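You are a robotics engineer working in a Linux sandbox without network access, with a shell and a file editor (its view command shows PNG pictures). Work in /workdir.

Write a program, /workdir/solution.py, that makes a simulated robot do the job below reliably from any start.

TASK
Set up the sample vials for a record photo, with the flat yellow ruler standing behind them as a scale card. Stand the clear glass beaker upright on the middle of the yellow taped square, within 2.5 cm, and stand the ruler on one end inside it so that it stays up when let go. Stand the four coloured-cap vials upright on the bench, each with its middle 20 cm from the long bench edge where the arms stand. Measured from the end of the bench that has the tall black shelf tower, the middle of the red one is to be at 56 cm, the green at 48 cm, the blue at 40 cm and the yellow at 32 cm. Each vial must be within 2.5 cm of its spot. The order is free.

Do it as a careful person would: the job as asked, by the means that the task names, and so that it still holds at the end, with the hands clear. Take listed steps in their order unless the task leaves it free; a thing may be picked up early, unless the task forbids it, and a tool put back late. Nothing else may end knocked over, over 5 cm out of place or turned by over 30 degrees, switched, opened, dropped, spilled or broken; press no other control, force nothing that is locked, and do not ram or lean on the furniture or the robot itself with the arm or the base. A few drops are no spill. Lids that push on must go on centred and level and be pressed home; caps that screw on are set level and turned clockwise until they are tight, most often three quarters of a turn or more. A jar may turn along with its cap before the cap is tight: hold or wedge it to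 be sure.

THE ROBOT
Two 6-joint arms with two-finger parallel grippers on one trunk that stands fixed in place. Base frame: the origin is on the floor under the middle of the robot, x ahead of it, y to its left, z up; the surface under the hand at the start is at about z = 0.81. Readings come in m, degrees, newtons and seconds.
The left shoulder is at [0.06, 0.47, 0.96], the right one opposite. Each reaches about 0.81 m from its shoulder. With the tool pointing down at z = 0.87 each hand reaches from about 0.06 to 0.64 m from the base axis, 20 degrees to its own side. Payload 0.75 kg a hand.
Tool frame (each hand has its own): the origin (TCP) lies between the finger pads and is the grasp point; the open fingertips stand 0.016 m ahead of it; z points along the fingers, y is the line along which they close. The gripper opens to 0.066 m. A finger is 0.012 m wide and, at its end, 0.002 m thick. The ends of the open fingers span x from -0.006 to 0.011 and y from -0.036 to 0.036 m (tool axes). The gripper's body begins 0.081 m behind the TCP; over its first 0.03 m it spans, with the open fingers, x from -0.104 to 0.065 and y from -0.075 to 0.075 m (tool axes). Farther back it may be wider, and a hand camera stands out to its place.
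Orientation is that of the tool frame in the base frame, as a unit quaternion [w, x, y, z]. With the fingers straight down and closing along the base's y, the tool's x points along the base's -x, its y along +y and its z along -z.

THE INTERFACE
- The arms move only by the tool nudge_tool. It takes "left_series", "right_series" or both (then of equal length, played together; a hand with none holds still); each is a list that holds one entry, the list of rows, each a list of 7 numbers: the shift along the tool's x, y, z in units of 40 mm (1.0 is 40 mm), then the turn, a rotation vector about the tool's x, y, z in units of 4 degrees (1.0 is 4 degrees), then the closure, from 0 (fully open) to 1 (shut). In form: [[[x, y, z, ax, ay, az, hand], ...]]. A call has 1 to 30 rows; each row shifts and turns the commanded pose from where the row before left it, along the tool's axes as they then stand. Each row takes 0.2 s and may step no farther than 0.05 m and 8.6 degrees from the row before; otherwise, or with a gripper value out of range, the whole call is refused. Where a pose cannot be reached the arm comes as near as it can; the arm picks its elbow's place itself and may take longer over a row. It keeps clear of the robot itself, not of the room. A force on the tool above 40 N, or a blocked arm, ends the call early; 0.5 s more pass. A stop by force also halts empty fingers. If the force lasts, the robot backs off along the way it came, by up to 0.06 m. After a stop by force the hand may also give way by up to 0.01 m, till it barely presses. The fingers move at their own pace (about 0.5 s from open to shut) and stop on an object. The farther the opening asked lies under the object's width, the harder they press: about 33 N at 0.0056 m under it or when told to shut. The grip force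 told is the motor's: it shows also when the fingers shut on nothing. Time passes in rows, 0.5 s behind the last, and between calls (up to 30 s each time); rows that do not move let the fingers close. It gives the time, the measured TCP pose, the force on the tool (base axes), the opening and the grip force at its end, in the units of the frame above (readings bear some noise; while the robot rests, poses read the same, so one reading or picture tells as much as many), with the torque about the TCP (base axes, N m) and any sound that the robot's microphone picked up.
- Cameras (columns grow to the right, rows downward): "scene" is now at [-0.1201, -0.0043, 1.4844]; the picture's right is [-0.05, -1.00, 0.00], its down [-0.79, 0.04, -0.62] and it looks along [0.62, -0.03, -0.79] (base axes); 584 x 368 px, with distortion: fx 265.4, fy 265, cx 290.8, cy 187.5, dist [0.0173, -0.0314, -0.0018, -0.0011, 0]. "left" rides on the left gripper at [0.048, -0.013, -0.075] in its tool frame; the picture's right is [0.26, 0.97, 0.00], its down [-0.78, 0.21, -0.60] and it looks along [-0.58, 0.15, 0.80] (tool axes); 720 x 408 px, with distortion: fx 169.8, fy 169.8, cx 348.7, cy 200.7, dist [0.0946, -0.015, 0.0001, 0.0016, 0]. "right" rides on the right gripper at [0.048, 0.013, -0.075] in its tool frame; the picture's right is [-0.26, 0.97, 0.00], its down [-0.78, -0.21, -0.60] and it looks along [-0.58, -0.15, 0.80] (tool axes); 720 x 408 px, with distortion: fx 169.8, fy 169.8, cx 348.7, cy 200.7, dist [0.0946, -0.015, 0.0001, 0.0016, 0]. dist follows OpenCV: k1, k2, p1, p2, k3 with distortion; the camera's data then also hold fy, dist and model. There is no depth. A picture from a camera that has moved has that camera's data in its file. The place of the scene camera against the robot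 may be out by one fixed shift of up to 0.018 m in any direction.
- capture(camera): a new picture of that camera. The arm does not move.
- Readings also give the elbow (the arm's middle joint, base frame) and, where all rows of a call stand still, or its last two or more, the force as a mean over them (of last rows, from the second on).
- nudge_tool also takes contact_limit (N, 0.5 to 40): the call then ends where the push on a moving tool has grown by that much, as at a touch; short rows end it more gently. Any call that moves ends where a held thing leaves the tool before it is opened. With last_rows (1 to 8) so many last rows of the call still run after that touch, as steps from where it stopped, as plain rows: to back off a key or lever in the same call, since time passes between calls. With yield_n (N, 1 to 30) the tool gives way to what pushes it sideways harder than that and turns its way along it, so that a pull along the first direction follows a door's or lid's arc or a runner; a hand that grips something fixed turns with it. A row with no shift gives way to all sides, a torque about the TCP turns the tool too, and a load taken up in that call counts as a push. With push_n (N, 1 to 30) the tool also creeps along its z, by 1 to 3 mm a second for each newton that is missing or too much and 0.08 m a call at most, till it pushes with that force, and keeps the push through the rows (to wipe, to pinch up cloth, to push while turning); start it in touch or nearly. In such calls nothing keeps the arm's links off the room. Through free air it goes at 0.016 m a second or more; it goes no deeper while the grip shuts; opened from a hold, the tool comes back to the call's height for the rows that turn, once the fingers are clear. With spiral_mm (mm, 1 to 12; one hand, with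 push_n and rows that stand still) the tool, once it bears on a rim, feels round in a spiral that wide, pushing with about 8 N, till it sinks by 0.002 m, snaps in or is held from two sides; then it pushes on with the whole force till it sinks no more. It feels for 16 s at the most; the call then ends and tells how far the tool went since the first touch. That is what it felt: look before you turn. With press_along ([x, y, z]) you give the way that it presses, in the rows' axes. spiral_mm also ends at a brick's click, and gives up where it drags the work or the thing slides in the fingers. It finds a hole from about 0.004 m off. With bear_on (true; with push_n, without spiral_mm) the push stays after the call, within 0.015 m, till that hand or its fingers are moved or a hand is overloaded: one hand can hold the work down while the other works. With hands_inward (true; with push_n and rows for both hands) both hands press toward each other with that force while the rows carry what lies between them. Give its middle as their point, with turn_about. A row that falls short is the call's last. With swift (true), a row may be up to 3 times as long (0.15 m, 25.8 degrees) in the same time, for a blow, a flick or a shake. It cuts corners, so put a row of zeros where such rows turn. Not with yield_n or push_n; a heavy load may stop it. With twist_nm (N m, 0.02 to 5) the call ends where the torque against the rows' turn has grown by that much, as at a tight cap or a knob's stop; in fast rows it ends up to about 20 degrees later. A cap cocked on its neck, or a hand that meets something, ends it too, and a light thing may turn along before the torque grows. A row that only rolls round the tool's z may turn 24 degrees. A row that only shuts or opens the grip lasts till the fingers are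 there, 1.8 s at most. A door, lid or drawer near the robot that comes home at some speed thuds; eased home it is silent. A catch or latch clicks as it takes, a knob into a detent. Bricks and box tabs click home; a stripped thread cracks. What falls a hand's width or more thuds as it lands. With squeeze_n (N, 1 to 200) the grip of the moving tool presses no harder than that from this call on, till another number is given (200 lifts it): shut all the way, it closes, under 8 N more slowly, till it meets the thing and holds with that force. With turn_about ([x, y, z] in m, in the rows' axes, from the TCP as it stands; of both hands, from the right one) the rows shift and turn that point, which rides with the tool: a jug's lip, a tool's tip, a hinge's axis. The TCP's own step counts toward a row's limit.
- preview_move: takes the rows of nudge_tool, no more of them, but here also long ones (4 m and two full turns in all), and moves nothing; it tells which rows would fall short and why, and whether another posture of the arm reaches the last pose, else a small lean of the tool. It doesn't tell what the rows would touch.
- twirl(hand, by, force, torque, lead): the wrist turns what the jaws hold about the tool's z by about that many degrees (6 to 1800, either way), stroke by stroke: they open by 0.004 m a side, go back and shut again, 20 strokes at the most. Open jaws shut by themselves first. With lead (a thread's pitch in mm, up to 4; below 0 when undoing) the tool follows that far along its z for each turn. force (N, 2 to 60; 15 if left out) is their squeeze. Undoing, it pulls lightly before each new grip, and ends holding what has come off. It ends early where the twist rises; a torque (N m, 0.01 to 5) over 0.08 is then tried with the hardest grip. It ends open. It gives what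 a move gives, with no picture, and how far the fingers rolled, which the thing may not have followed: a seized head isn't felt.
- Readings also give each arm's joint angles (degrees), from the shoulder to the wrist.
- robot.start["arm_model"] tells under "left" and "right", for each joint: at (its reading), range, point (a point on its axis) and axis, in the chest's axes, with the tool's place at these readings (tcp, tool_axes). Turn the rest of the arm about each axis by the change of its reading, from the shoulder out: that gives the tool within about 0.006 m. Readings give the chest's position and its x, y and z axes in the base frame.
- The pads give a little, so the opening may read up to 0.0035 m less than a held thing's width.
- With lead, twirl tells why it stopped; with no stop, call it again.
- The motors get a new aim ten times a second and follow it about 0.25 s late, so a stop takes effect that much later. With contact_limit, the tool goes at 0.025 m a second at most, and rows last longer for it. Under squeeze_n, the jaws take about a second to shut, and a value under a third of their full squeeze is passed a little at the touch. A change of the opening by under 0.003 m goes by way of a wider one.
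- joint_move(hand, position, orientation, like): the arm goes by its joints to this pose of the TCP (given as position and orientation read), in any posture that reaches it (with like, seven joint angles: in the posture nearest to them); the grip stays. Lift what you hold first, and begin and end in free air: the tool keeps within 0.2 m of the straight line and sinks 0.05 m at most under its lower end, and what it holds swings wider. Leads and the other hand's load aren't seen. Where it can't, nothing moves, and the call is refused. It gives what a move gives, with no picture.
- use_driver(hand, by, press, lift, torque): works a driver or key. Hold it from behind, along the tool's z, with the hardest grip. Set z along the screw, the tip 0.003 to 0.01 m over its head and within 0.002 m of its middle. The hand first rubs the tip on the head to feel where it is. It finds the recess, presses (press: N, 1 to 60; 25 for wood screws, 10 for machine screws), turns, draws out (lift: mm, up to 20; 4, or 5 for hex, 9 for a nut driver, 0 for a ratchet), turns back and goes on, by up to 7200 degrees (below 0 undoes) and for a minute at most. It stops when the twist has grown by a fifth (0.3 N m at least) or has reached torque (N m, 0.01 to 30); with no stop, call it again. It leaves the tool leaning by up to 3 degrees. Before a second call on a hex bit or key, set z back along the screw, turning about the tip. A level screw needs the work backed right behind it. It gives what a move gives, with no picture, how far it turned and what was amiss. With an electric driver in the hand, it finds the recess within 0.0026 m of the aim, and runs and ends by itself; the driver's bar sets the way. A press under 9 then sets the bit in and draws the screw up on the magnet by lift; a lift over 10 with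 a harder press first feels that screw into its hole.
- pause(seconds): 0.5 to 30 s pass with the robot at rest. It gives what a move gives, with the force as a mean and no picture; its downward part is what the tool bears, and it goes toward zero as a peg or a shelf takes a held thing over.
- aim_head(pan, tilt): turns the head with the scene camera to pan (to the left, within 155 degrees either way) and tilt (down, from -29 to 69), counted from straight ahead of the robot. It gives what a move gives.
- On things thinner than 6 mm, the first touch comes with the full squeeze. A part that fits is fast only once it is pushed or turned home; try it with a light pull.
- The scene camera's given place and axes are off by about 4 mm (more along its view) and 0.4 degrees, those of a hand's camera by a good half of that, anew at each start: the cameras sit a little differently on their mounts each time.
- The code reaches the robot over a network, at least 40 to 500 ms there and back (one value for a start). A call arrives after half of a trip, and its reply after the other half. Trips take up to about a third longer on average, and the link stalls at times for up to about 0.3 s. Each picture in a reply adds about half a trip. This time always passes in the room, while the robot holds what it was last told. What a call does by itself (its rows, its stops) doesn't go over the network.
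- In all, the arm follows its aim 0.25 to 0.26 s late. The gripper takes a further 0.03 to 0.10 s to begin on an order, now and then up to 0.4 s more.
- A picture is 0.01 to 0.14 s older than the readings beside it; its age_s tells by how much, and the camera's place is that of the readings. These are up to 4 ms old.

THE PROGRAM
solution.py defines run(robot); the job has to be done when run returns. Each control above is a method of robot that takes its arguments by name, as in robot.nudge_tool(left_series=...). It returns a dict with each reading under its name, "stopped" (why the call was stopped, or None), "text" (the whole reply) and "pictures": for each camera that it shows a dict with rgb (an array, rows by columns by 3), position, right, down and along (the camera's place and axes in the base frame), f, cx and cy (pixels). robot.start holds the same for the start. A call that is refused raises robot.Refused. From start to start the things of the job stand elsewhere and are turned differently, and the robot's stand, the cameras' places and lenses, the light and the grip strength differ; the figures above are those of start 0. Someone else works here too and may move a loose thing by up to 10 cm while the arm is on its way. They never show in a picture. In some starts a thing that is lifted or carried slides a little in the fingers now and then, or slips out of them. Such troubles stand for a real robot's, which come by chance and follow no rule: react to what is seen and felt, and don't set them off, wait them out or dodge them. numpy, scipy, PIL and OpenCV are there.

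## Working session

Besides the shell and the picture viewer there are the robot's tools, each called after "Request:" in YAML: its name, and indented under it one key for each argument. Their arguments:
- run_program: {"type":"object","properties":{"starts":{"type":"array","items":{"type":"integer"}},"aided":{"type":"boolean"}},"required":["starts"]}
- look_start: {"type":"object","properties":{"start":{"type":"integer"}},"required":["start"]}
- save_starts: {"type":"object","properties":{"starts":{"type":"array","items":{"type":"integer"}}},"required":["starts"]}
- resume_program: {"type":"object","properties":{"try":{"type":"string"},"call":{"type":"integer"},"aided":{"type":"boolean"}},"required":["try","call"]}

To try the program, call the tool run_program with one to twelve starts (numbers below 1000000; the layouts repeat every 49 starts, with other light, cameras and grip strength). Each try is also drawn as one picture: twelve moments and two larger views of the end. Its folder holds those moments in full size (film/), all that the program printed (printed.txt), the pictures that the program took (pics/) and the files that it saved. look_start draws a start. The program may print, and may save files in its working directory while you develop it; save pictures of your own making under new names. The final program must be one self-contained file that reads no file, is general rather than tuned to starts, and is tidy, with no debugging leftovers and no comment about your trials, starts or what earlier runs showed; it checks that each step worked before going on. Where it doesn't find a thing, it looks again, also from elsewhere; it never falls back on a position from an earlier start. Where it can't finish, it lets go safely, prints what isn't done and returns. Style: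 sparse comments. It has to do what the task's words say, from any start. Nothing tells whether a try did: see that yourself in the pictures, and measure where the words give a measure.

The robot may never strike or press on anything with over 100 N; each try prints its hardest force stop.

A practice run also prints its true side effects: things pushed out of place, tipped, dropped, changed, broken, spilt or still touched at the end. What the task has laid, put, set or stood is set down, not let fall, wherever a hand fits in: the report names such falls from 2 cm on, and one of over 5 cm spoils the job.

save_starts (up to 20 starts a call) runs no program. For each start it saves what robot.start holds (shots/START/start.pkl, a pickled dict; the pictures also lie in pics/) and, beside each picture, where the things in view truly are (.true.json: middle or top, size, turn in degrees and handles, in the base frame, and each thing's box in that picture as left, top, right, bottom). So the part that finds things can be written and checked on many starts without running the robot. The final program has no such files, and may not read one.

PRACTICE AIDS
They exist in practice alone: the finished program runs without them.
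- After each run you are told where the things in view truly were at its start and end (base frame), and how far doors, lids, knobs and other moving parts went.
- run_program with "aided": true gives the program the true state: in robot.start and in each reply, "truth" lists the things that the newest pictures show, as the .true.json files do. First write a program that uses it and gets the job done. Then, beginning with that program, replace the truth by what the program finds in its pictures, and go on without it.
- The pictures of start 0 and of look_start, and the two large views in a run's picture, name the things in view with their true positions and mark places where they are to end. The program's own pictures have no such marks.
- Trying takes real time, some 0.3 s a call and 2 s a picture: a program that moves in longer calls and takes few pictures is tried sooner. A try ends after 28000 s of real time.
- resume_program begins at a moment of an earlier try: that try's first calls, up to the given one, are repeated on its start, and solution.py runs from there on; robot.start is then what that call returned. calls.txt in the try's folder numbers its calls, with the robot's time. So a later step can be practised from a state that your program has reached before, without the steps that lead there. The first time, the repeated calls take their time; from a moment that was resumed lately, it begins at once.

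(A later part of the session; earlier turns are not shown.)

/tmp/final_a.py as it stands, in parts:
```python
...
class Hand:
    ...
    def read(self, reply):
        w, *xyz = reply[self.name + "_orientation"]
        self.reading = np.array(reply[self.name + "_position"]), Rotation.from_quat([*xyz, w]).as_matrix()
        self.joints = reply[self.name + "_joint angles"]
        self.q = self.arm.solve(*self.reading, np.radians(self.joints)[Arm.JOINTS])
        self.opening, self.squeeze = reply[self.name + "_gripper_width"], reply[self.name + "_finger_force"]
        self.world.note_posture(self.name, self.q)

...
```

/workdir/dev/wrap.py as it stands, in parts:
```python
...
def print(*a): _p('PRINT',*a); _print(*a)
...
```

Request:
run_program:
  starts: [1001,1006,1011,1016,1021,1026,1031,1036,1041,1046,1051,1056]

```text
start 1001: the program ran to its end; ended at 459 s after 183 calls; force stops 0; side effects: none; picture: runs/041_start1001/film.png
truly, at the start (base frame, m): sample vial middle [0.32, 0.274, 0.833], turned 172.0 degrees; black bench top [0.588, 0.215, 0.81], turned -90.0 degrees; sample vial middle [0.41, 0.238, 0.833], turned -150.0 degrees; lab beaker middle [0.468, -0.105, 0.857], turned 0.0 degrees; yellow taped square top [0.542, 0.04, 0.81], turned -90.0 degrees; ruler middle [0.285, -0.036, 0.811], turned -99.0 degrees; sample vial middle [0.316, -0.221, 0.833], turned -44.0 degrees; sample vial middle [0.376, -0.193, 0.833], turned -9.0 degrees; microplate lid middle [0.504, 0.19, 0.823], turned -90.0 degrees; microplate middle [0.504, 0.19, 0.817], turned -90.0 degrees
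truly, at the end (base frame, m): sample vial middle [0.432, 0.165, 0.833], turned 172.0 degrees; black bench top [0.588, 0.215, 0.81], turned -90.0 degrees; sample vial middle [0.437, 0.084, 0.833], turned -162.0 degrees; lab beaker middle [0.532, 0.041, 0.857], turned 37.0 degrees; yellow taped square top [0.542, 0.04, 0.81], turned -90.0 degrees; ruler middle [0.583, 0.03, 0.952], turned -14.0 degrees; sample vial middle [0.435, 0.004, 0.833], turned -14.0 degrees; sample vial middle [0.438, -0.075, 0.833], turned -5.0 degrees; vial rack middle [0.517, 0.36, 0.824], turned -90.0 degrees; microplate middle [0.512, 0.535, 0.817], turned -88.0 degrees; microplate lid middle [0.504, 0.19, 0.823], turned -90.0 degrees; microplate middle [0.504, 0.19, 0.817], turned -90.0 degrees; test weight stand middle [0.512, 0.71, 0.818], turned -90.0 degrees
truly, parts that move: front clamp jaw slides from -1 (shut) to 3 (open) mm: -1.1 at the start, -1.1 to -1.1 on the way, -1.1 at the end; rear clamp jaw slides from -1 (shut) to 3 (open) mm: -1.1 at the start, -1.1 to -1.1 on the way, -1.1 at the end; clamp valve turns from 0 (shut) to 90 (open) degrees: 0 at the start, 0 to 0 on the way, 0 at the end
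everything is in place

start 1006: the program ran to its end; ended at 535 s after 244 calls; force stops 0; side effects: none; picture: runs/041_start1006/film.png
truly, at the start (base frame, m): sample vial middle [0.419, 0.324, 0.833], turned 137.0 degrees; black bench top [0.588, 0.265, 0.81], turned -90.0 degrees; sample vial middle [0.487, 0.292, 0.833], turned -130.0 degrees; lab beaker middle [0.644, 0.062, 0.857], turned -33.0 degrees; yellow taped square top [0.542, 0.09, 0.81], turned -90.0 degrees; ruler middle [0.324, 0.071, 0.811], turned 101.0 degrees; sample vial middle [0.385, -0.156, 0.833], turned 147.0 degrees; sample vial middle [0.45, -0.167, 0.833], turned 35.0 degrees; microplate lid middle [0.577, 0.24, 0.823], turned -90.0 degrees; microplate middle [0.577, 0.24, 0.817], turned -90.0 degrees; vial rack middle [0.59, 0.41, 0.824], turned -90.0 degrees
truly, at the end (base frame, m): sample vial middle [0.439, 0.211, 0.833], turned 112.0 degrees; black bench top [0.588, 0.265, 0.81], turned -90.0 degrees; sample vial middle [0.436, 0.133, 0.833], turned -147.0 degrees; lab beaker middle [0.534, 0.088, 0.857], turned -21.0 degrees; yellow taped square top [0.542, 0.09, 0.81], turned -90.0 degrees; ruler middle [0.586, 0.09, 0.952], turned -177.0 degrees; sample vial middle [0.435, 0.059, 0.833], turned -179.0 degrees; sample vial middle [0.437, -0.02, 0.833], turned 71.0 degrees; vial rack middle [0.59, 0.41, 0.824], turned -90.0 degrees; microplate lid middle [0.577, 0.24, 0.823], turned -90.0 degrees; microplate middle [0.577, 0.24, 0.817], turned -90.0 degrees; microplate middle [0.585, 0.585, 0.817], turned -88.0 degrees
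truly, parts that move: front clamp jaw slides from -1 (shut) to 3 (open) mm: -1.1 at the start, -1.1 to -1.1 on the way, -1.1 at the end; rear clamp jaw slides from -1 (shut) to 3 (open) mm: -1.1 at the start, -1.1 to -1.1 on the way, -1.1 at the end; clamp valve turns from 0 (shut) to 90 (open) degrees: 0 at the start, 0 to 0 on the way, 0 at the end; emergency stop slides from 0 (shut) to 6 (open) mm: 0 at the start, 0 to 0 on the way, 0 at the end; air pump switch turns from 0 (shut) to 90 (open) degrees: 0 at the start, 0 to 0 on the way, 0 at the end
ruler: it is not where it was
ruler: the left arm was stopped: stopped in row 8 (left hand): the held thing left the tool; the commanded pose is now the measured one
ruler: the left arm was stopped: stopped in row 13 (left hand): the held thing left the tool; the commanded pose is now the measured one
everything is in place

start 1011: the program ran to its end; ended at 376 s after 160 calls; force stops 0; side effects: none; picture: runs/041_start1011/film.png
truly, at the start (base frame, m): sample vial middle [0.447, 0.228, 0.833], turned -18.0 degrees; black bench top [0.588, 0.165, 0.81], turned -90.0 degrees; sample vial middle [0.496, 0.192, 0.833], turned 3.0 degrees; lab beaker middle [0.506, -0.12, 0.857], turned 103.0 degrees; yellow taped square top [0.542, -0.01, 0.81], turned -90.0 degrees; ruler middle [0.38, -0.007, 0.811], turned 95.0 degrees; sample vial middle [0.426, -0.25, 0.833], turned -92.0 degrees; sample vial middle [0.485, -0.236, 0.833], turned -130.0 degrees; microplate lid middle [0.602, 0.14, 0.823], turned -90.0 degrees
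truly, at the end (base frame, m): sample vial middle [0.436, 0.111, 0.833], turned -31.0 degrees; black bench top [0.588, 0.165, 0.81], turned -90.0 degrees; sample vial middle [0.435, 0.033, 0.833], turned -25.0 degrees; lab beaker middle [0.546, -0.013, 0.857], turned 74.0 degrees; yellow taped square top [0.542, -0.01, 0.81], turned -90.0 degrees; ruler middle [0.59, 0.012, 0.952], turned 29.0 degrees; sample vial middle [0.436, -0.045, 0.833], turned -51.0 degrees; sample vial middle [0.438, -0.124, 0.833], turned -117.0 degrees; microplate middle [0.61, 0.485, 0.817], turned -88.0 degrees; vial rack middle [0.615, 0.31, 0.824], turned -90.0 degrees
truly, parts that move: front clamp jaw slides from -1 (shut) to 3 (open) mm: -1.1 at the start, -1.1 to -1.1 on the way, -1.1 at the end; rear clamp jaw slides from -1 (shut) to 3 (open) mm: -1.1 at the start, -1.1 to -1.1 on the way, -1.1 at the end; clamp valve turns from 0 (shut) to 90 (open) degrees: 0 at the start, 0 to 0 on the way, 0 at the end; emergency stop slides from 0 (shut) to 6 (open) mm: 0 at the start, 0 to 0 on the way, 0 at the end; air pump switch turns from 0 (shut) to 90 (open) degrees: 0 at the start, 0 to 0 on the way, 0 at the end; shaker heat dial turns from -60 (shut) to 60 (open) degrees: -60 at the start, -60 to -60 on the way, -60 at the end
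ruler: the right arm was stopped: stopped in row 11 (right hand): the held thing left the tool; the commanded pose is now the measured one
everything is in place

start 1016: the program ran to its end; ended at 471 s after 192 calls; force stops 0; side effects: none; picture: runs/041_start1016/film.png
truly, at the start (base frame, m): sample vial middle [0.51, 0.238, 0.833], turned -72.0 degrees; black bench top [0.638, 0.215, 0.81], turned -90.0 degrees; sample vial middle [0.551, 0.263, 0.833], turned 125.0 degrees; lab beaker middle [0.649, -0.199, 0.857], turned -119.0 degrees; yellow taped square top [0.592, 0.04, 0.81], turned -90.0 degrees; ruler middle [0.412, 0.092, 0.811], turned -94.0 degrees; sample vial middle [0.478, -0.197, 0.833], turned -145.0 degrees; sample vial middle [0.545, -0.214, 0.833], turned 125.0 degrees
truly, at the end (base frame, m): sample vial middle [0.484, 0.165, 0.833], turned -81.0 degrees; black bench top [0.638, 0.215, 0.81], turned -90.0 degrees; sample vial middle [0.488, 0.084, 0.833], turned 61.0 degrees; lab beaker middle [0.592, 0.038, 0.857], turned -49.0 degrees; yellow taped square top [0.592, 0.04, 0.81], turned -90.0 degrees; ruler middle [0.64, 0.017, 0.951], turned -23.0 degrees; sample vial middle [0.485, 0.008, 0.833], turned -106.0 degrees; sample vial middle [0.487, -0.072, 0.833], turned 140.0 degrees
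truly, parts that move: front clamp jaw slides from -1 (shut) to 3 (open) mm: -1.1 at the start, -1.1 to -1.1 on the way, -1.1 at the end; rear clamp jaw slides from -1 (shut) to 3 (open) mm: -1.1 at the start, -1.1 to -1.1 on the way, -1.1 at the end; clamp valve turns from 0 (shut) to 90 (open) degrees: 0 at the start, 0 to 0 on the way, 0 at the end; emergency stop slides from 0 (shut) to 6 (open) mm: 0 at the start, 0 to 0 on the way, 0 at the end; air pump switch turns from 0 (shut) to 90 (open) degrees: 0 at the start, 0 to 0 on the way, 0 at the end
everything is in place

start 1021: the program ran to its end; ended at 397 s after 179 calls; force stops 0; side effects: none; picture: runs/041_start1021/film.png
truly, at the start (base frame, m): sample vial middle [0.358, 0.259, 0.833], turned 72.0 degrees; black bench top [0.588, 0.215, 0.81], turned -90.0 degrees; sample vial middle [0.448, 0.263, 0.833], turned -17.0 degrees; lab beaker middle [0.488, -0.106, 0.857], turned 88.0 degrees; yellow taped square top [0.542, 0.04, 0.81], turned -90.0 degrees; ruler middle [0.315, 0.021, 0.811], turned 82.0 degrees; sample vial middle [0.365, -0.208, 0.833], turned 130.0 degrees; sample vial middle [0.422, -0.22, 0.833], turned -18.0 degrees; microplate lid middle [0.542, 0.153, 0.823], turned -90.0 degrees; microplate middle [0.542, 0.153, 0.817], turned -90.0 degrees; vial rack middle [0.555, 0.323, 0.824], turned -90.0 degrees
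truly, at the end (base frame, m): sample vial middle [0.434, 0.162, 0.833], turned 57.0 degrees; black bench top [0.588, 0.215, 0.81], turned -90.0 degrees; sample vial middle [0.433, 0.082, 0.833], turned -36.0 degrees; lab beaker middle [0.547, 0.045, 0.857], turned 113.0 degrees; yellow taped square top [0.542, 0.04, 0.81], turned -90.0 degrees; ruler middle [0.596, 0.033, 0.951], turned 165.0 degrees; sample vial middle [0.435, 0.007, 0.833], turned 165.0 degrees; sample vial middle [0.436, -0.072, 0.833], turned -6.0 degrees; vial rack middle [0.555, 0.323, 0.824], turned -90.0 degrees; microplate middle [0.55, 0.498, 0.817], turned -88.0 degrees; twenty gram test weight middle [0.55, 0.639, 0.827], turned -90.0 degrees; microplate lid middle [0.542, 0.153, 0.823], turned -90.0 degrees; fifty gram test weight middle [0.55, 0.67, 0.831], turned -90.0 degrees; microplate middle [0.542, 0.153, 0.817], turned -90.0 degrees; test weight stand middle [0.55, 0.673, 0.818], turned -90.0 degrees
truly, parts that move: front clamp jaw slides from -1 (shut) to 3 (open) mm: -1.1 at the start, -1.1 to -1.1 on the way, -1.1 at the end; rear clamp jaw slides from -1 (shut) to 3 (open) mm: -1.1 at the start, -1.1 to -1.1 on the way, -1.1 at the end; clamp valve turns from 0 (shut) to 90 (open) degrees: 0 at the start, 0 to 0 on the way, 0 at the end; air pump switch turns from 0 (shut) to 90 (open) degrees: 0 at the start, 0 to 0 on the way, 0 at the end; emergency stop slides from 0 (shut) to 6 (open) mm: 0 at the start, 0 to 0 on the way, 0 at the end
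ruler: the left arm was stopped: stopped in row 8 (left hand): the held thing left the tool; the commanded pose is now the measured one
everything is in place

start 1026: the program ran to its end; ended at 432 s after 197 calls; force stops 0; side effects: none; picture: runs/041_start1026/film.png
truly, at the start (base frame, m): sample vial middle [0.458, 0.238, 0.833], turned 5.0 degrees; black bench top [0.638, 0.215, 0.81], turned -90.0 degrees; sample vial middle [0.534, 0.236, 0.833], turned 31.0 degrees; lab beaker middle [0.622, -0.092, 0.857], turned -13.0 degrees; yellow taped square top [0.592, 0.04, 0.81], turned -90.0 degrees; ruler middle [0.387, 0.073, 0.811], turned -94.0 degrees; sample vial middle [0.456, -0.171, 0.833], turned 84.0 degrees; sample vial middle [0.535, -0.154, 0.833], turned 42.0 degrees
truly, at the end (base frame, m): sample vial middle [0.486, 0.165, 0.833], turned -1.0 degrees; black bench top [0.638, 0.215, 0.81], turned -90.0 degrees; sample vial middle [0.486, 0.083, 0.833], turned 3.0 degrees; lab beaker middle [0.582, 0.038, 0.857], turned 24.0 degrees; yellow taped square top [0.592, 0.04, 0.81], turned -90.0 degrees; ruler middle [0.634, 0.03, 0.951], turned -10.0 degrees; sample vial middle [0.487, 0.009, 0.833], turned 120.0 degrees; sample vial middle [0.49, -0.072, 0.833], turned 51.0 degrees; vial rack middle [0.657, 0.36, 0.824], turned -90.0 degrees
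truly, parts that move: front clamp jaw slides from -1 (shut) to 3 (open) mm: -1.1 at the start, -1.1 to -1.1 on the way, -1.1 at the end; rear clamp jaw slides from -1 (shut) to 3 (open) mm: -1.1 at the start, -1.1 to -1.1 on the way, -1.1 at the end; clamp valve turns from 0 (shut) to 90 (open) degrees: 0 at the start, 0 to 0 on the way, 0 at the end; air pump switch turns from 0 (shut) to 90 (open) degrees: 0 at the start, 0 to 0 on the way, 0 at the end; emergency stop slides from 0 (shut) to 6 (open) mm: 0 at the start, 0 to 0 on the way, 0 at the end
everything is in place

start 1031: the program ran to its end; ended at 366 s after 154 calls; force stops 0; side effects: none; picture: runs/041_start1031/film.png
truly, at the start (base frame, m): sample vial middle [0.354, 0.255, 0.833], turned 164.0 degrees; black bench top [0.588, 0.215, 0.81], turned -90.0 degrees; sample vial middle [0.446, 0.254, 0.833], turned -156.0 degrees; lab beaker middle [0.506, -0.064, 0.857], turned 179.0 degrees; yellow taped square top [0.542, 0.04, 0.81], turned -90.0 degrees; ruler middle [0.301, 0.104, 0.811], turned -90.0 degrees; sample vial middle [0.335, -0.216, 0.833], turned 83.0 degrees; sample vial middle [0.424, -0.209, 0.833], turned -143.0 degrees; microplate lid middle [0.542, 0.153, 0.823], turned -90.0 degrees; microplate middle [0.542, 0.153, 0.817], turned -90.0 degrees; vial rack middle [0.555, 0.323, 0.824], turned -90.0 degrees
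truly, at the end (base frame, m): sample vial middle [0.44, 0.165, 0.833], turned 149.0 degrees; black bench top [0.588, 0.215, 0.81], turned -90.0 degrees; sample vial middle [0.437, 0.087, 0.833], turned -172.0 degrees; lab beaker middle [0.547, 0.035, 0.857], turned -160.0 degrees; yellow taped square top [0.542, 0.04, 0.81], turned -90.0 degrees; ruler middle [0.599, 0.026, 0.95], turned -10.0 degrees; sample vial middle [0.435, 0.006, 0.833], turned 116.0 degrees; sample vial middle [0.436, -0.073, 0.833], turned -132.0 degrees; vial rack middle [0.555, 0.323, 0.824], turned -90.0 degrees; microplate middle [0.55, 0.498, 0.817], turned -88.0 degrees; twenty gram test weight middle [0.55, 0.639, 0.827], turned -90.0 degrees; microplate lid middle [0.542, 0.153, 0.823], turned -90.0 degrees; fifty gram test weight middle [0.55, 0.67, 0.831], turned -90.0 degrees; microplate middle [0.542, 0.153, 0.817], turned -90.0 degrees; test weight stand middle [0.55, 0.673, 0.818], turned -90.0 degrees
truly, parts that move: front clamp jaw slides from -1 (shut) to 3 (open) mm: -1.1 at the start, -1.1 to -1.1 on the way, -1.1 at the end; rear clamp jaw slides from -1 (shut) to 3 (open) mm: -1.1 at the start, -1.1 to -1.1 on the way, -1.1 at the end; clamp valve turns from 0 (shut) to 90 (open) degrees: 0 at the start, 0 to 0 on the way, 0 at the end; air pump switch turns from 0 (shut) to 90 (open) degrees: 0 at the start, 0 to 0 on the way, 0 at the end; emergency stop slides from 0 (shut) to 6 (open) mm: 0 at the start, 0 to 0 on the way, 0 at the end
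everything is in place

start 1036: the program ran to its end; ended at 393 s after 156 calls; force stops 0; side effects: none; picture: runs/041_start1036/film.png
truly, at the start (base frame, m): sample vial middle [0.379, 0.201, 0.833], turned 93.0 degrees; black bench top [0.588, 0.165, 0.81], turned -90.0 degrees; sample vial middle [0.445, 0.21, 0.833], turned -135.0 degrees; lab beaker middle [0.623, -0.271, 0.857], turned 0.0 degrees; yellow taped square top [0.542, -0.01, 0.81], turned -90.0 degrees; ruler middle [0.305, 0.013, 0.811], turned 108.0 degrees; sample vial middle [0.361, -0.282, 0.833], turned 168.0 degrees; sample vial middle [0.45, -0.279, 0.833], turned -43.0 degrees; microplate lid middle [0.542, 0.102, 0.823], turned -90.0 degrees; microplate middle [0.542, 0.102, 0.817], turned -90.0 degrees; vial rack middle [0.555, 0.272, 0.824], turned -90.0 degrees
truly, at the end (base frame, m): sample vial middle [0.438, 0.112, 0.833], turned 90.0 degrees; black bench top [0.588, 0.165, 0.81], turned -90.0 degrees; sample vial middle [0.437, 0.035, 0.833], turned -174.0 degrees; lab beaker middle [0.541, -0.011, 0.857], turned 19.0 degrees; yellow taped square top [0.542, -0.01, 0.81], turned -90.0 degrees; ruler middle [0.589, -0.031, 0.952], turned 156.0 degrees; sample vial middle [0.436, -0.044, 0.833], turned -152.0 degrees; sample vial middle [0.438, -0.122, 0.833], turned -27.0 degrees; microplate middle [0.55, 0.447, 0.817], turned -88.0 degrees; vial rack middle [0.555, 0.272, 0.824], turned -90.0 degrees; twenty gram test weight middle [0.55, 0.588, 0.827], turned -90.0 degrees; fifty gram test weight middle [0.55, 0.619, 0.831], turned -90.0 degrees; test weight stand middle [0.55, 0.622, 0.818], turned -90.0 degrees; hundred gram test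 weight middle [0.55, 0.654, 0.835], turned -90.0 degrees
truly, parts that move: front clamp jaw slides from -1 (shut) to 3 (open) mm: -1.1 at the start, -1.1 to -1.1 on the way, -1.1 at the end; rear clamp jaw slides from -1 (shut) to 3 (open) mm: -1.1 at the start, -1.1 to -1.1 on the way, -1.1 at the end; clamp valve turns from 0 (shut) to 90 (open) degrees: 0 at the start, 0 to 0 on the way, 0 at the end; air pump switch turns from 0 (shut) to 90 (open) degrees: 0 at the start, 0 to 0 on the way, 0 at the end; emergency stop slides from 0 (shut) to 6 (open) mm: 0 at the start, 0 to 0 on the way, 0 at the end
everything is in place

start 1041: the program ran to its end; ended at 395 s after 179 calls; force stops 0; side effects: none; picture: runs/041_start1041/film.png
truly, at the start (base frame, m): sample vial middle [0.338, 0.305, 0.833], turned -96.0 degrees; black bench top [0.588, 0.265, 0.81], turned -90.0 degrees; sample vial middle [0.392, 0.296, 0.833], turned 136.0 degrees; lab beaker middle [0.558, -0.062, 0.857], turned -148.0 degrees; yellow taped square top [0.542, 0.09, 0.81], turned -90.0 degrees; ruler middle [0.287, 0.063, 0.811], turned 106.0 degrees; sample vial middle [0.308, -0.119, 0.833], turned -151.0 degrees; sample vial middle [0.396, -0.133, 0.833], turned 160.0 degrees; microplate lid middle [0.504, 0.24, 0.823], turned -90.0 degrees; microplate middle [0.504, 0.24, 0.817], turned -90.0 degrees; vial rack middle [0.517, 0.41, 0.824], turned -90.0 degrees
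truly, at the end (base frame, m): sample vial middle [0.436, 0.215, 0.833], turned -99.0 degrees; black bench top [0.588, 0.265, 0.81], turned -90.0 degrees; sample vial middle [0.435, 0.135, 0.833], turned 108.0 degrees; lab beaker middle [0.539, 0.092, 0.857], turned -120.0 degrees; yellow taped square top [0.542, 0.09, 0.81], turned -90.0 degrees; ruler middle [0.588, 0.083, 0.952], turned 172.0 degrees; sample vial middle [0.436, 0.055, 0.833], turned -121.0 degrees; sample vial middle [0.434, -0.021, 0.833], turned -171.0 degrees; vial rack middle [0.517, 0.41, 0.824], turned -90.0 degrees; microplate lid middle [0.504, 0.24, 0.823], turned -90.0 degrees; microplate middle [0.504, 0.24, 0.817], turned -90.0 degrees; microplate middle [0.512, 0.585, 0.817], turned -88.0 degrees
truly, parts that move: front clamp jaw slides from -1 (shut) to 3 (open) mm: -1.1 at the start, -1.1 to -1.1 on the way, -1.1 at the end; rear clamp jaw slides from -1 (shut) to 3 (open) mm: -1.1 at the start, -1.1 to -1.1 on the way, -1.1 at the end; clamp valve turns from 0 (shut) to 90 (open) degrees: 0 at the start, 0 to 0 on the way, 0 at the end
everything is in place

start 1046: the program ran to its end; ended at 348 s after 156 calls; force stops 0; side effects: none; picture: runs/041_start1046/film.png
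truly, at the start (base frame, m): sample vial middle [0.339, 0.297, 0.833], turned 32.0 degrees; black bench top [0.588, 0.215, 0.81], turned -90.0 degrees; sample vial middle [0.413, 0.265, 0.833], turned 156.0 degrees; lab beaker middle [0.629, -0.122, 0.857], turned 159.0 degrees; yellow taped square top [0.542, 0.04, 0.81], turned -90.0 degrees; ruler middle [0.288, 0.083, 0.811], turned 82.0 degrees; sample vial middle [0.341, -0.191, 0.833], turned 56.0 degrees; sample vial middle [0.382, -0.192, 0.833], turned -135.0 degrees; microplate lid middle [0.513, 0.19, 0.823], turned -90.0 degrees; microplate middle [0.513, 0.19, 0.817], turned -90.0 degrees; vial rack middle [0.526, 0.36, 0.824], turned -90.0 degrees
truly, at the end (base frame, m): sample vial middle [0.435, 0.164, 0.833], turned 24.0 degrees; black bench top [0.588, 0.215, 0.81], turned -90.0 degrees; sample vial middle [0.436, 0.082, 0.833], turned 144.0 degrees; lab beaker middle [0.543, 0.033, 0.857], turned 169.0 degrees; yellow taped square top [0.542, 0.04, 0.81], turned -90.0 degrees; ruler middle [0.591, 0.021, 0.951], turned 166.0 degrees; sample vial middle [0.435, 0.008, 0.833], turned 90.0 degrees; sample vial middle [0.434, -0.07, 0.833], turned -128.0 degrees; vial rack middle [0.526, 0.36, 0.824], turned -90.0 degrees; microplate middle [0.521, 0.535, 0.817], turned -88.0 degrees; microplate lid middle [0.513, 0.19, 0.823], turned -90.0 degrees; microplate middle [0.513, 0.19, 0.817], turned -90.0 degrees; test weight stand middle [0.521, 0.71, 0.818], turned -90.0 degrees
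truly, parts that move: front clamp jaw slides from -1 (shut) to 3 (open) mm: -1.1 at the start, -1.1 to -1.1 on the way, -1.1 at the end; rear clamp jaw slides from -1 (shut) to 3 (open) mm: -1.1 at the start, -1.1 to -1.1 on the way, -1.1 at the end; clamp valve turns from 0 (shut) to 90 (open) degrees: 0 at the start, 0 to 0 on the way, 0 at the end; air pump switch turns from 0 (shut) to 90 (open) degrees: 0 at the start, 0 to 0 on the way, 0 at the end; emergency stop slides from 0 (shut) to 6 (open) mm: 0 at the start, 0 to 0 on the way, 0 at the end
everything is in place

start 1051: the program ran to its end; ended at 356 s after 165 calls; force stops 0; side effects: none; picture: runs/041_start1051/film.png
truly, at the start (base frame, m): sample vial middle [0.412, 0.295, 0.833], turned -57.0 degrees; black bench top [0.588, 0.215, 0.81], turned -90.0 degrees; sample vial middle [0.486, 0.254, 0.833], turned -38.0 degrees; lab beaker middle [0.611, -0.191, 0.857], turned 41.0 degrees; yellow taped square top [0.542, 0.04, 0.81], turned -90.0 degrees; ruler middle [0.345, 0.032, 0.811], turned -94.0 degrees; sample vial middle [0.41, -0.151, 0.833], turned 22.0 degrees; sample vial middle [0.467, -0.174, 0.833], turned 120.0 degrees; microplate lid middle [0.57, 0.19, 0.823], turned -90.0 degrees; microplate middle [0.57, 0.19, 0.817], turned -90.0 degrees; vial rack middle [0.583, 0.36, 0.824], turned -90.0 degrees
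truly, at the end (base frame, m): sample vial middle [0.438, 0.162, 0.833], turned -82.0 degrees; black bench top [0.588, 0.215, 0.81], turned -90.0 degrees; sample vial middle [0.434, 0.084, 0.833], turned -57.0 degrees; lab beaker middle [0.541, 0.037, 0.857], turned 42.0 degrees; yellow taped square top [0.542, 0.04, 0.81], turned -90.0 degrees; ruler middle [0.591, 0.025, 0.951], turned -15.0 degrees; sample vial middle [0.436, 0.005, 0.833], turned 55.0 degrees; sample vial middle [0.437, -0.072, 0.833], turned 130.0 degrees; vial rack middle [0.583, 0.36, 0.824], turned -90.0 degrees; microplate middle [0.578, 0.535, 0.817], turned -88.0 degrees; microplate lid middle [0.57, 0.19, 0.823], turned -90.0 degrees; microplate middle [0.57, 0.19, 0.817], turned -90.0 degrees
truly, parts that move: front clamp jaw slides from -1 (shut) to 3 (open) mm: -1.1 at the start, -1.1 to -1.1 on the way, -1.1 at the end; rear clamp jaw slides from -1 (shut) to 3 (open) mm: -1.1 at the start, -1.1 to -1.1 on the way, -1.1 at the end; clamp valve turns from 0 (shut) to 90 (open) degrees: 0 at the start, 0 to 0 on the way, 0 at the end; air pump switch turns from 0 (shut) to 90 (open) degrees: 0 at the start, 0 to 0 on the way, 0 at the end; emergency stop slides from 0 (shut) to 6 (open) mm: 0 at the start, 0 to 0 on the way, 0 at the end
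everything is in place

start 1056: the program ran to its end; ended at 397 s after 171 calls; force stops 0; side effects: none; picture: runs/041_start1056/film.png
truly, at the start (base frame, m): sample vial middle [0.389, 0.312, 0.833], turned -48.0 degrees; black bench top [0.588, 0.265, 0.81], turned -90.0 degrees; sample vial middle [0.478, 0.28, 0.833], turned -142.0 degrees; lab beaker middle [0.541, 0.002, 0.857], turned -116.0 degrees; yellow taped square top [0.542, 0.09, 0.81], turned -90.0 degrees; ruler middle [0.302, 0.061, 0.811], turned 96.0 degrees; sample vial middle [0.37, -0.162, 0.833], turned 103.0 degrees; sample vial middle [0.447, -0.16, 0.833], turned -56.0 degrees; microplate lid middle [0.569, 0.24, 0.823], turned -90.0 degrees; microplate middle [0.569, 0.24, 0.817], turned -90.0 degrees
truly, at the end (base frame, m): sample vial middle [0.435, 0.212, 0.833], turned -68.0 degrees; black bench top [0.588, 0.265, 0.81], turned -90.0 degrees; sample vial middle [0.434, 0.133, 0.833], turned -159.0 degrees; lab beaker middle [0.541, 0.089, 0.857], turned -91.0 degrees; yellow taped square top [0.542, 0.09, 0.81], turned -90.0 degrees; ruler middle [0.591, 0.081, 0.952], turned 173.0 degrees; sample vial middle [0.438, 0.057, 0.833], turned 138.0 degrees; sample vial middle [0.439, -0.02, 0.833], turned -21.0 degrees; vial rack middle [0.582, 0.41, 0.824], turned -90.0 degrees; microplate lid middle [0.569, 0.24, 0.823], turned -90.0 degrees; microplate middle [0.569, 0.24, 0.817], turned -90.0 degrees; microplate middle [0.577, 0.585, 0.817], turned -88.0 degrees
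truly, parts that move: front clamp jaw slides from -1 (shut) to 3 (open) mm: -1.1 at the start, -1.1 to -1.1 on the way, -1.1 at the end; rear clamp jaw slides from -1 (shut) to 3 (open) mm: -1.1 at the start, -1.1 to -1.1 on the way, -1.1 at the end; clamp valve turns from 0 (shut) to 90 (open) degrees: 0 at the start, 0 to 0 on the way, 0 at the end; air pump switch turns from 0 (shut) to 90 (open) degrees: 0 at the start, 0 to 0 on the way, 0 at the end; emergency stop slides from 0 (shut) to 6 (open) mm: 0 at the start, 0 to 0 on the way, 0 at the end
ruler: the left arm was stopped: stopped in row 11 (left hand): the held thing left the tool; the commanded pose is now the measured one
everything is in place
```

```bash
cd /workdir; wc -l solution.py; cmp solution.py /tmp/final_a.py && echo same; python3 -c "import ast;ast.parse(open('solution.py').read());print('parses')"; grep -n -E "open\(|truth|pickle|imwrite|\.save\(|np\.load|import " solution.py; echo ---; grep -n "#" solution.py | head -80; ls; ls runs 2>/dev/null | tail -5
```

```text
1694 solution.py
same
parses
6:import collections
7:import contextlib
8:import itertools
10:import cv2
11:import numpy as np
12:from scipy.spatial import cKDTree
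13:from scipy.spatial.transform import Rotation
---
27:# Finger sections in the tool frame: z, x from, x to, then y from, y to beyond the pad.
575:        # The dark bench sets the white balance; a hand that holds the ruler up does not see it.
666:        # The search runs over standard deviations, along the directions that move the picture most.
708:        else:  # only the first rise from the dark top counts, not those of legs and rails beyond it
997:PINCH_DRAW = 0.007  # how far a pinch of its wall draws the beaker toward the fingertips
1518:        if name == "yellow" and not there:  # its cap may merge with the tape or the ruler behind it
1672:        if "bench" in world.placed:  # its near edge shows truly only from above it
dev
heads
pics
runs
sets
shots
solution.py
src
start0
view
041_start1036
041_start1041
041_start1046
041_start1051
041_start1056
```

```bash
cd /workdir; cat dev/rep.py; ls runs | tail -45; ls runs/041_start1056; cat runs/041_start1056/printed.txt | tail -20
```

```text
# short report of a run: plans, troubles, true tilts in hand
import sys,glob,re
for d in sorted(glob.glob(f'/workdir/runs/{sys.argv[1]}*')):
    L=open(d+'/trace.txt').read().split('\n'); out=[]
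    for i,l in enumerate(L):
        if l.startswith('PLAN'): out.append(' '.join(l.split()[1:4]))
        if l.startswith(('PRINT','   STOP','Trace')): out.append('** '+[x for x in L[:i] if x.startswith('  #')][-1].split()[0]+' '+l.strip()[:110])
        for m in re.finditer(r'(eaker|vial)\[[^\]]*\]t(\d+)',l):
            t=f'({m[1][0]}{m[2]})'
            if 3<int(m[2])<88 or (88<=int(m[2]) and '(v90)' not in out[-3:]): out.append(t if int(m[2])<88 else '(v90)')
    print(d.split('/')[-1],' | '.join(out))
036_start164
036_start165
036_start166
037_start20
037_start21
037_start22
037_start23
037_start24
037_start25
037_start26
037_start27
037_start28
037_start29
038_start30
038_start31
038_start32
038_start33
038_start34
038_start35
038_start36
038_start37
038_start38
038_start39
039_start40
039_start41
039_start42
039_start43
039_start44
039_start45
039_start46
039_start47
039_start48
040_start35
041_start1001
041_start1006
041_start1011
041_start1016
041_start1021
041_start1026
041_start1031
041_start1036
041_start1041
041_start1046
041_start1051
041_start1056
calls.txt
film
film.png
pics
printed.txt
solution.py
ruler: the left arm was stopped: stopped in row 11 (left hand): the held thing left the tool; the commanded pose is now the measured one
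everything is in place
```

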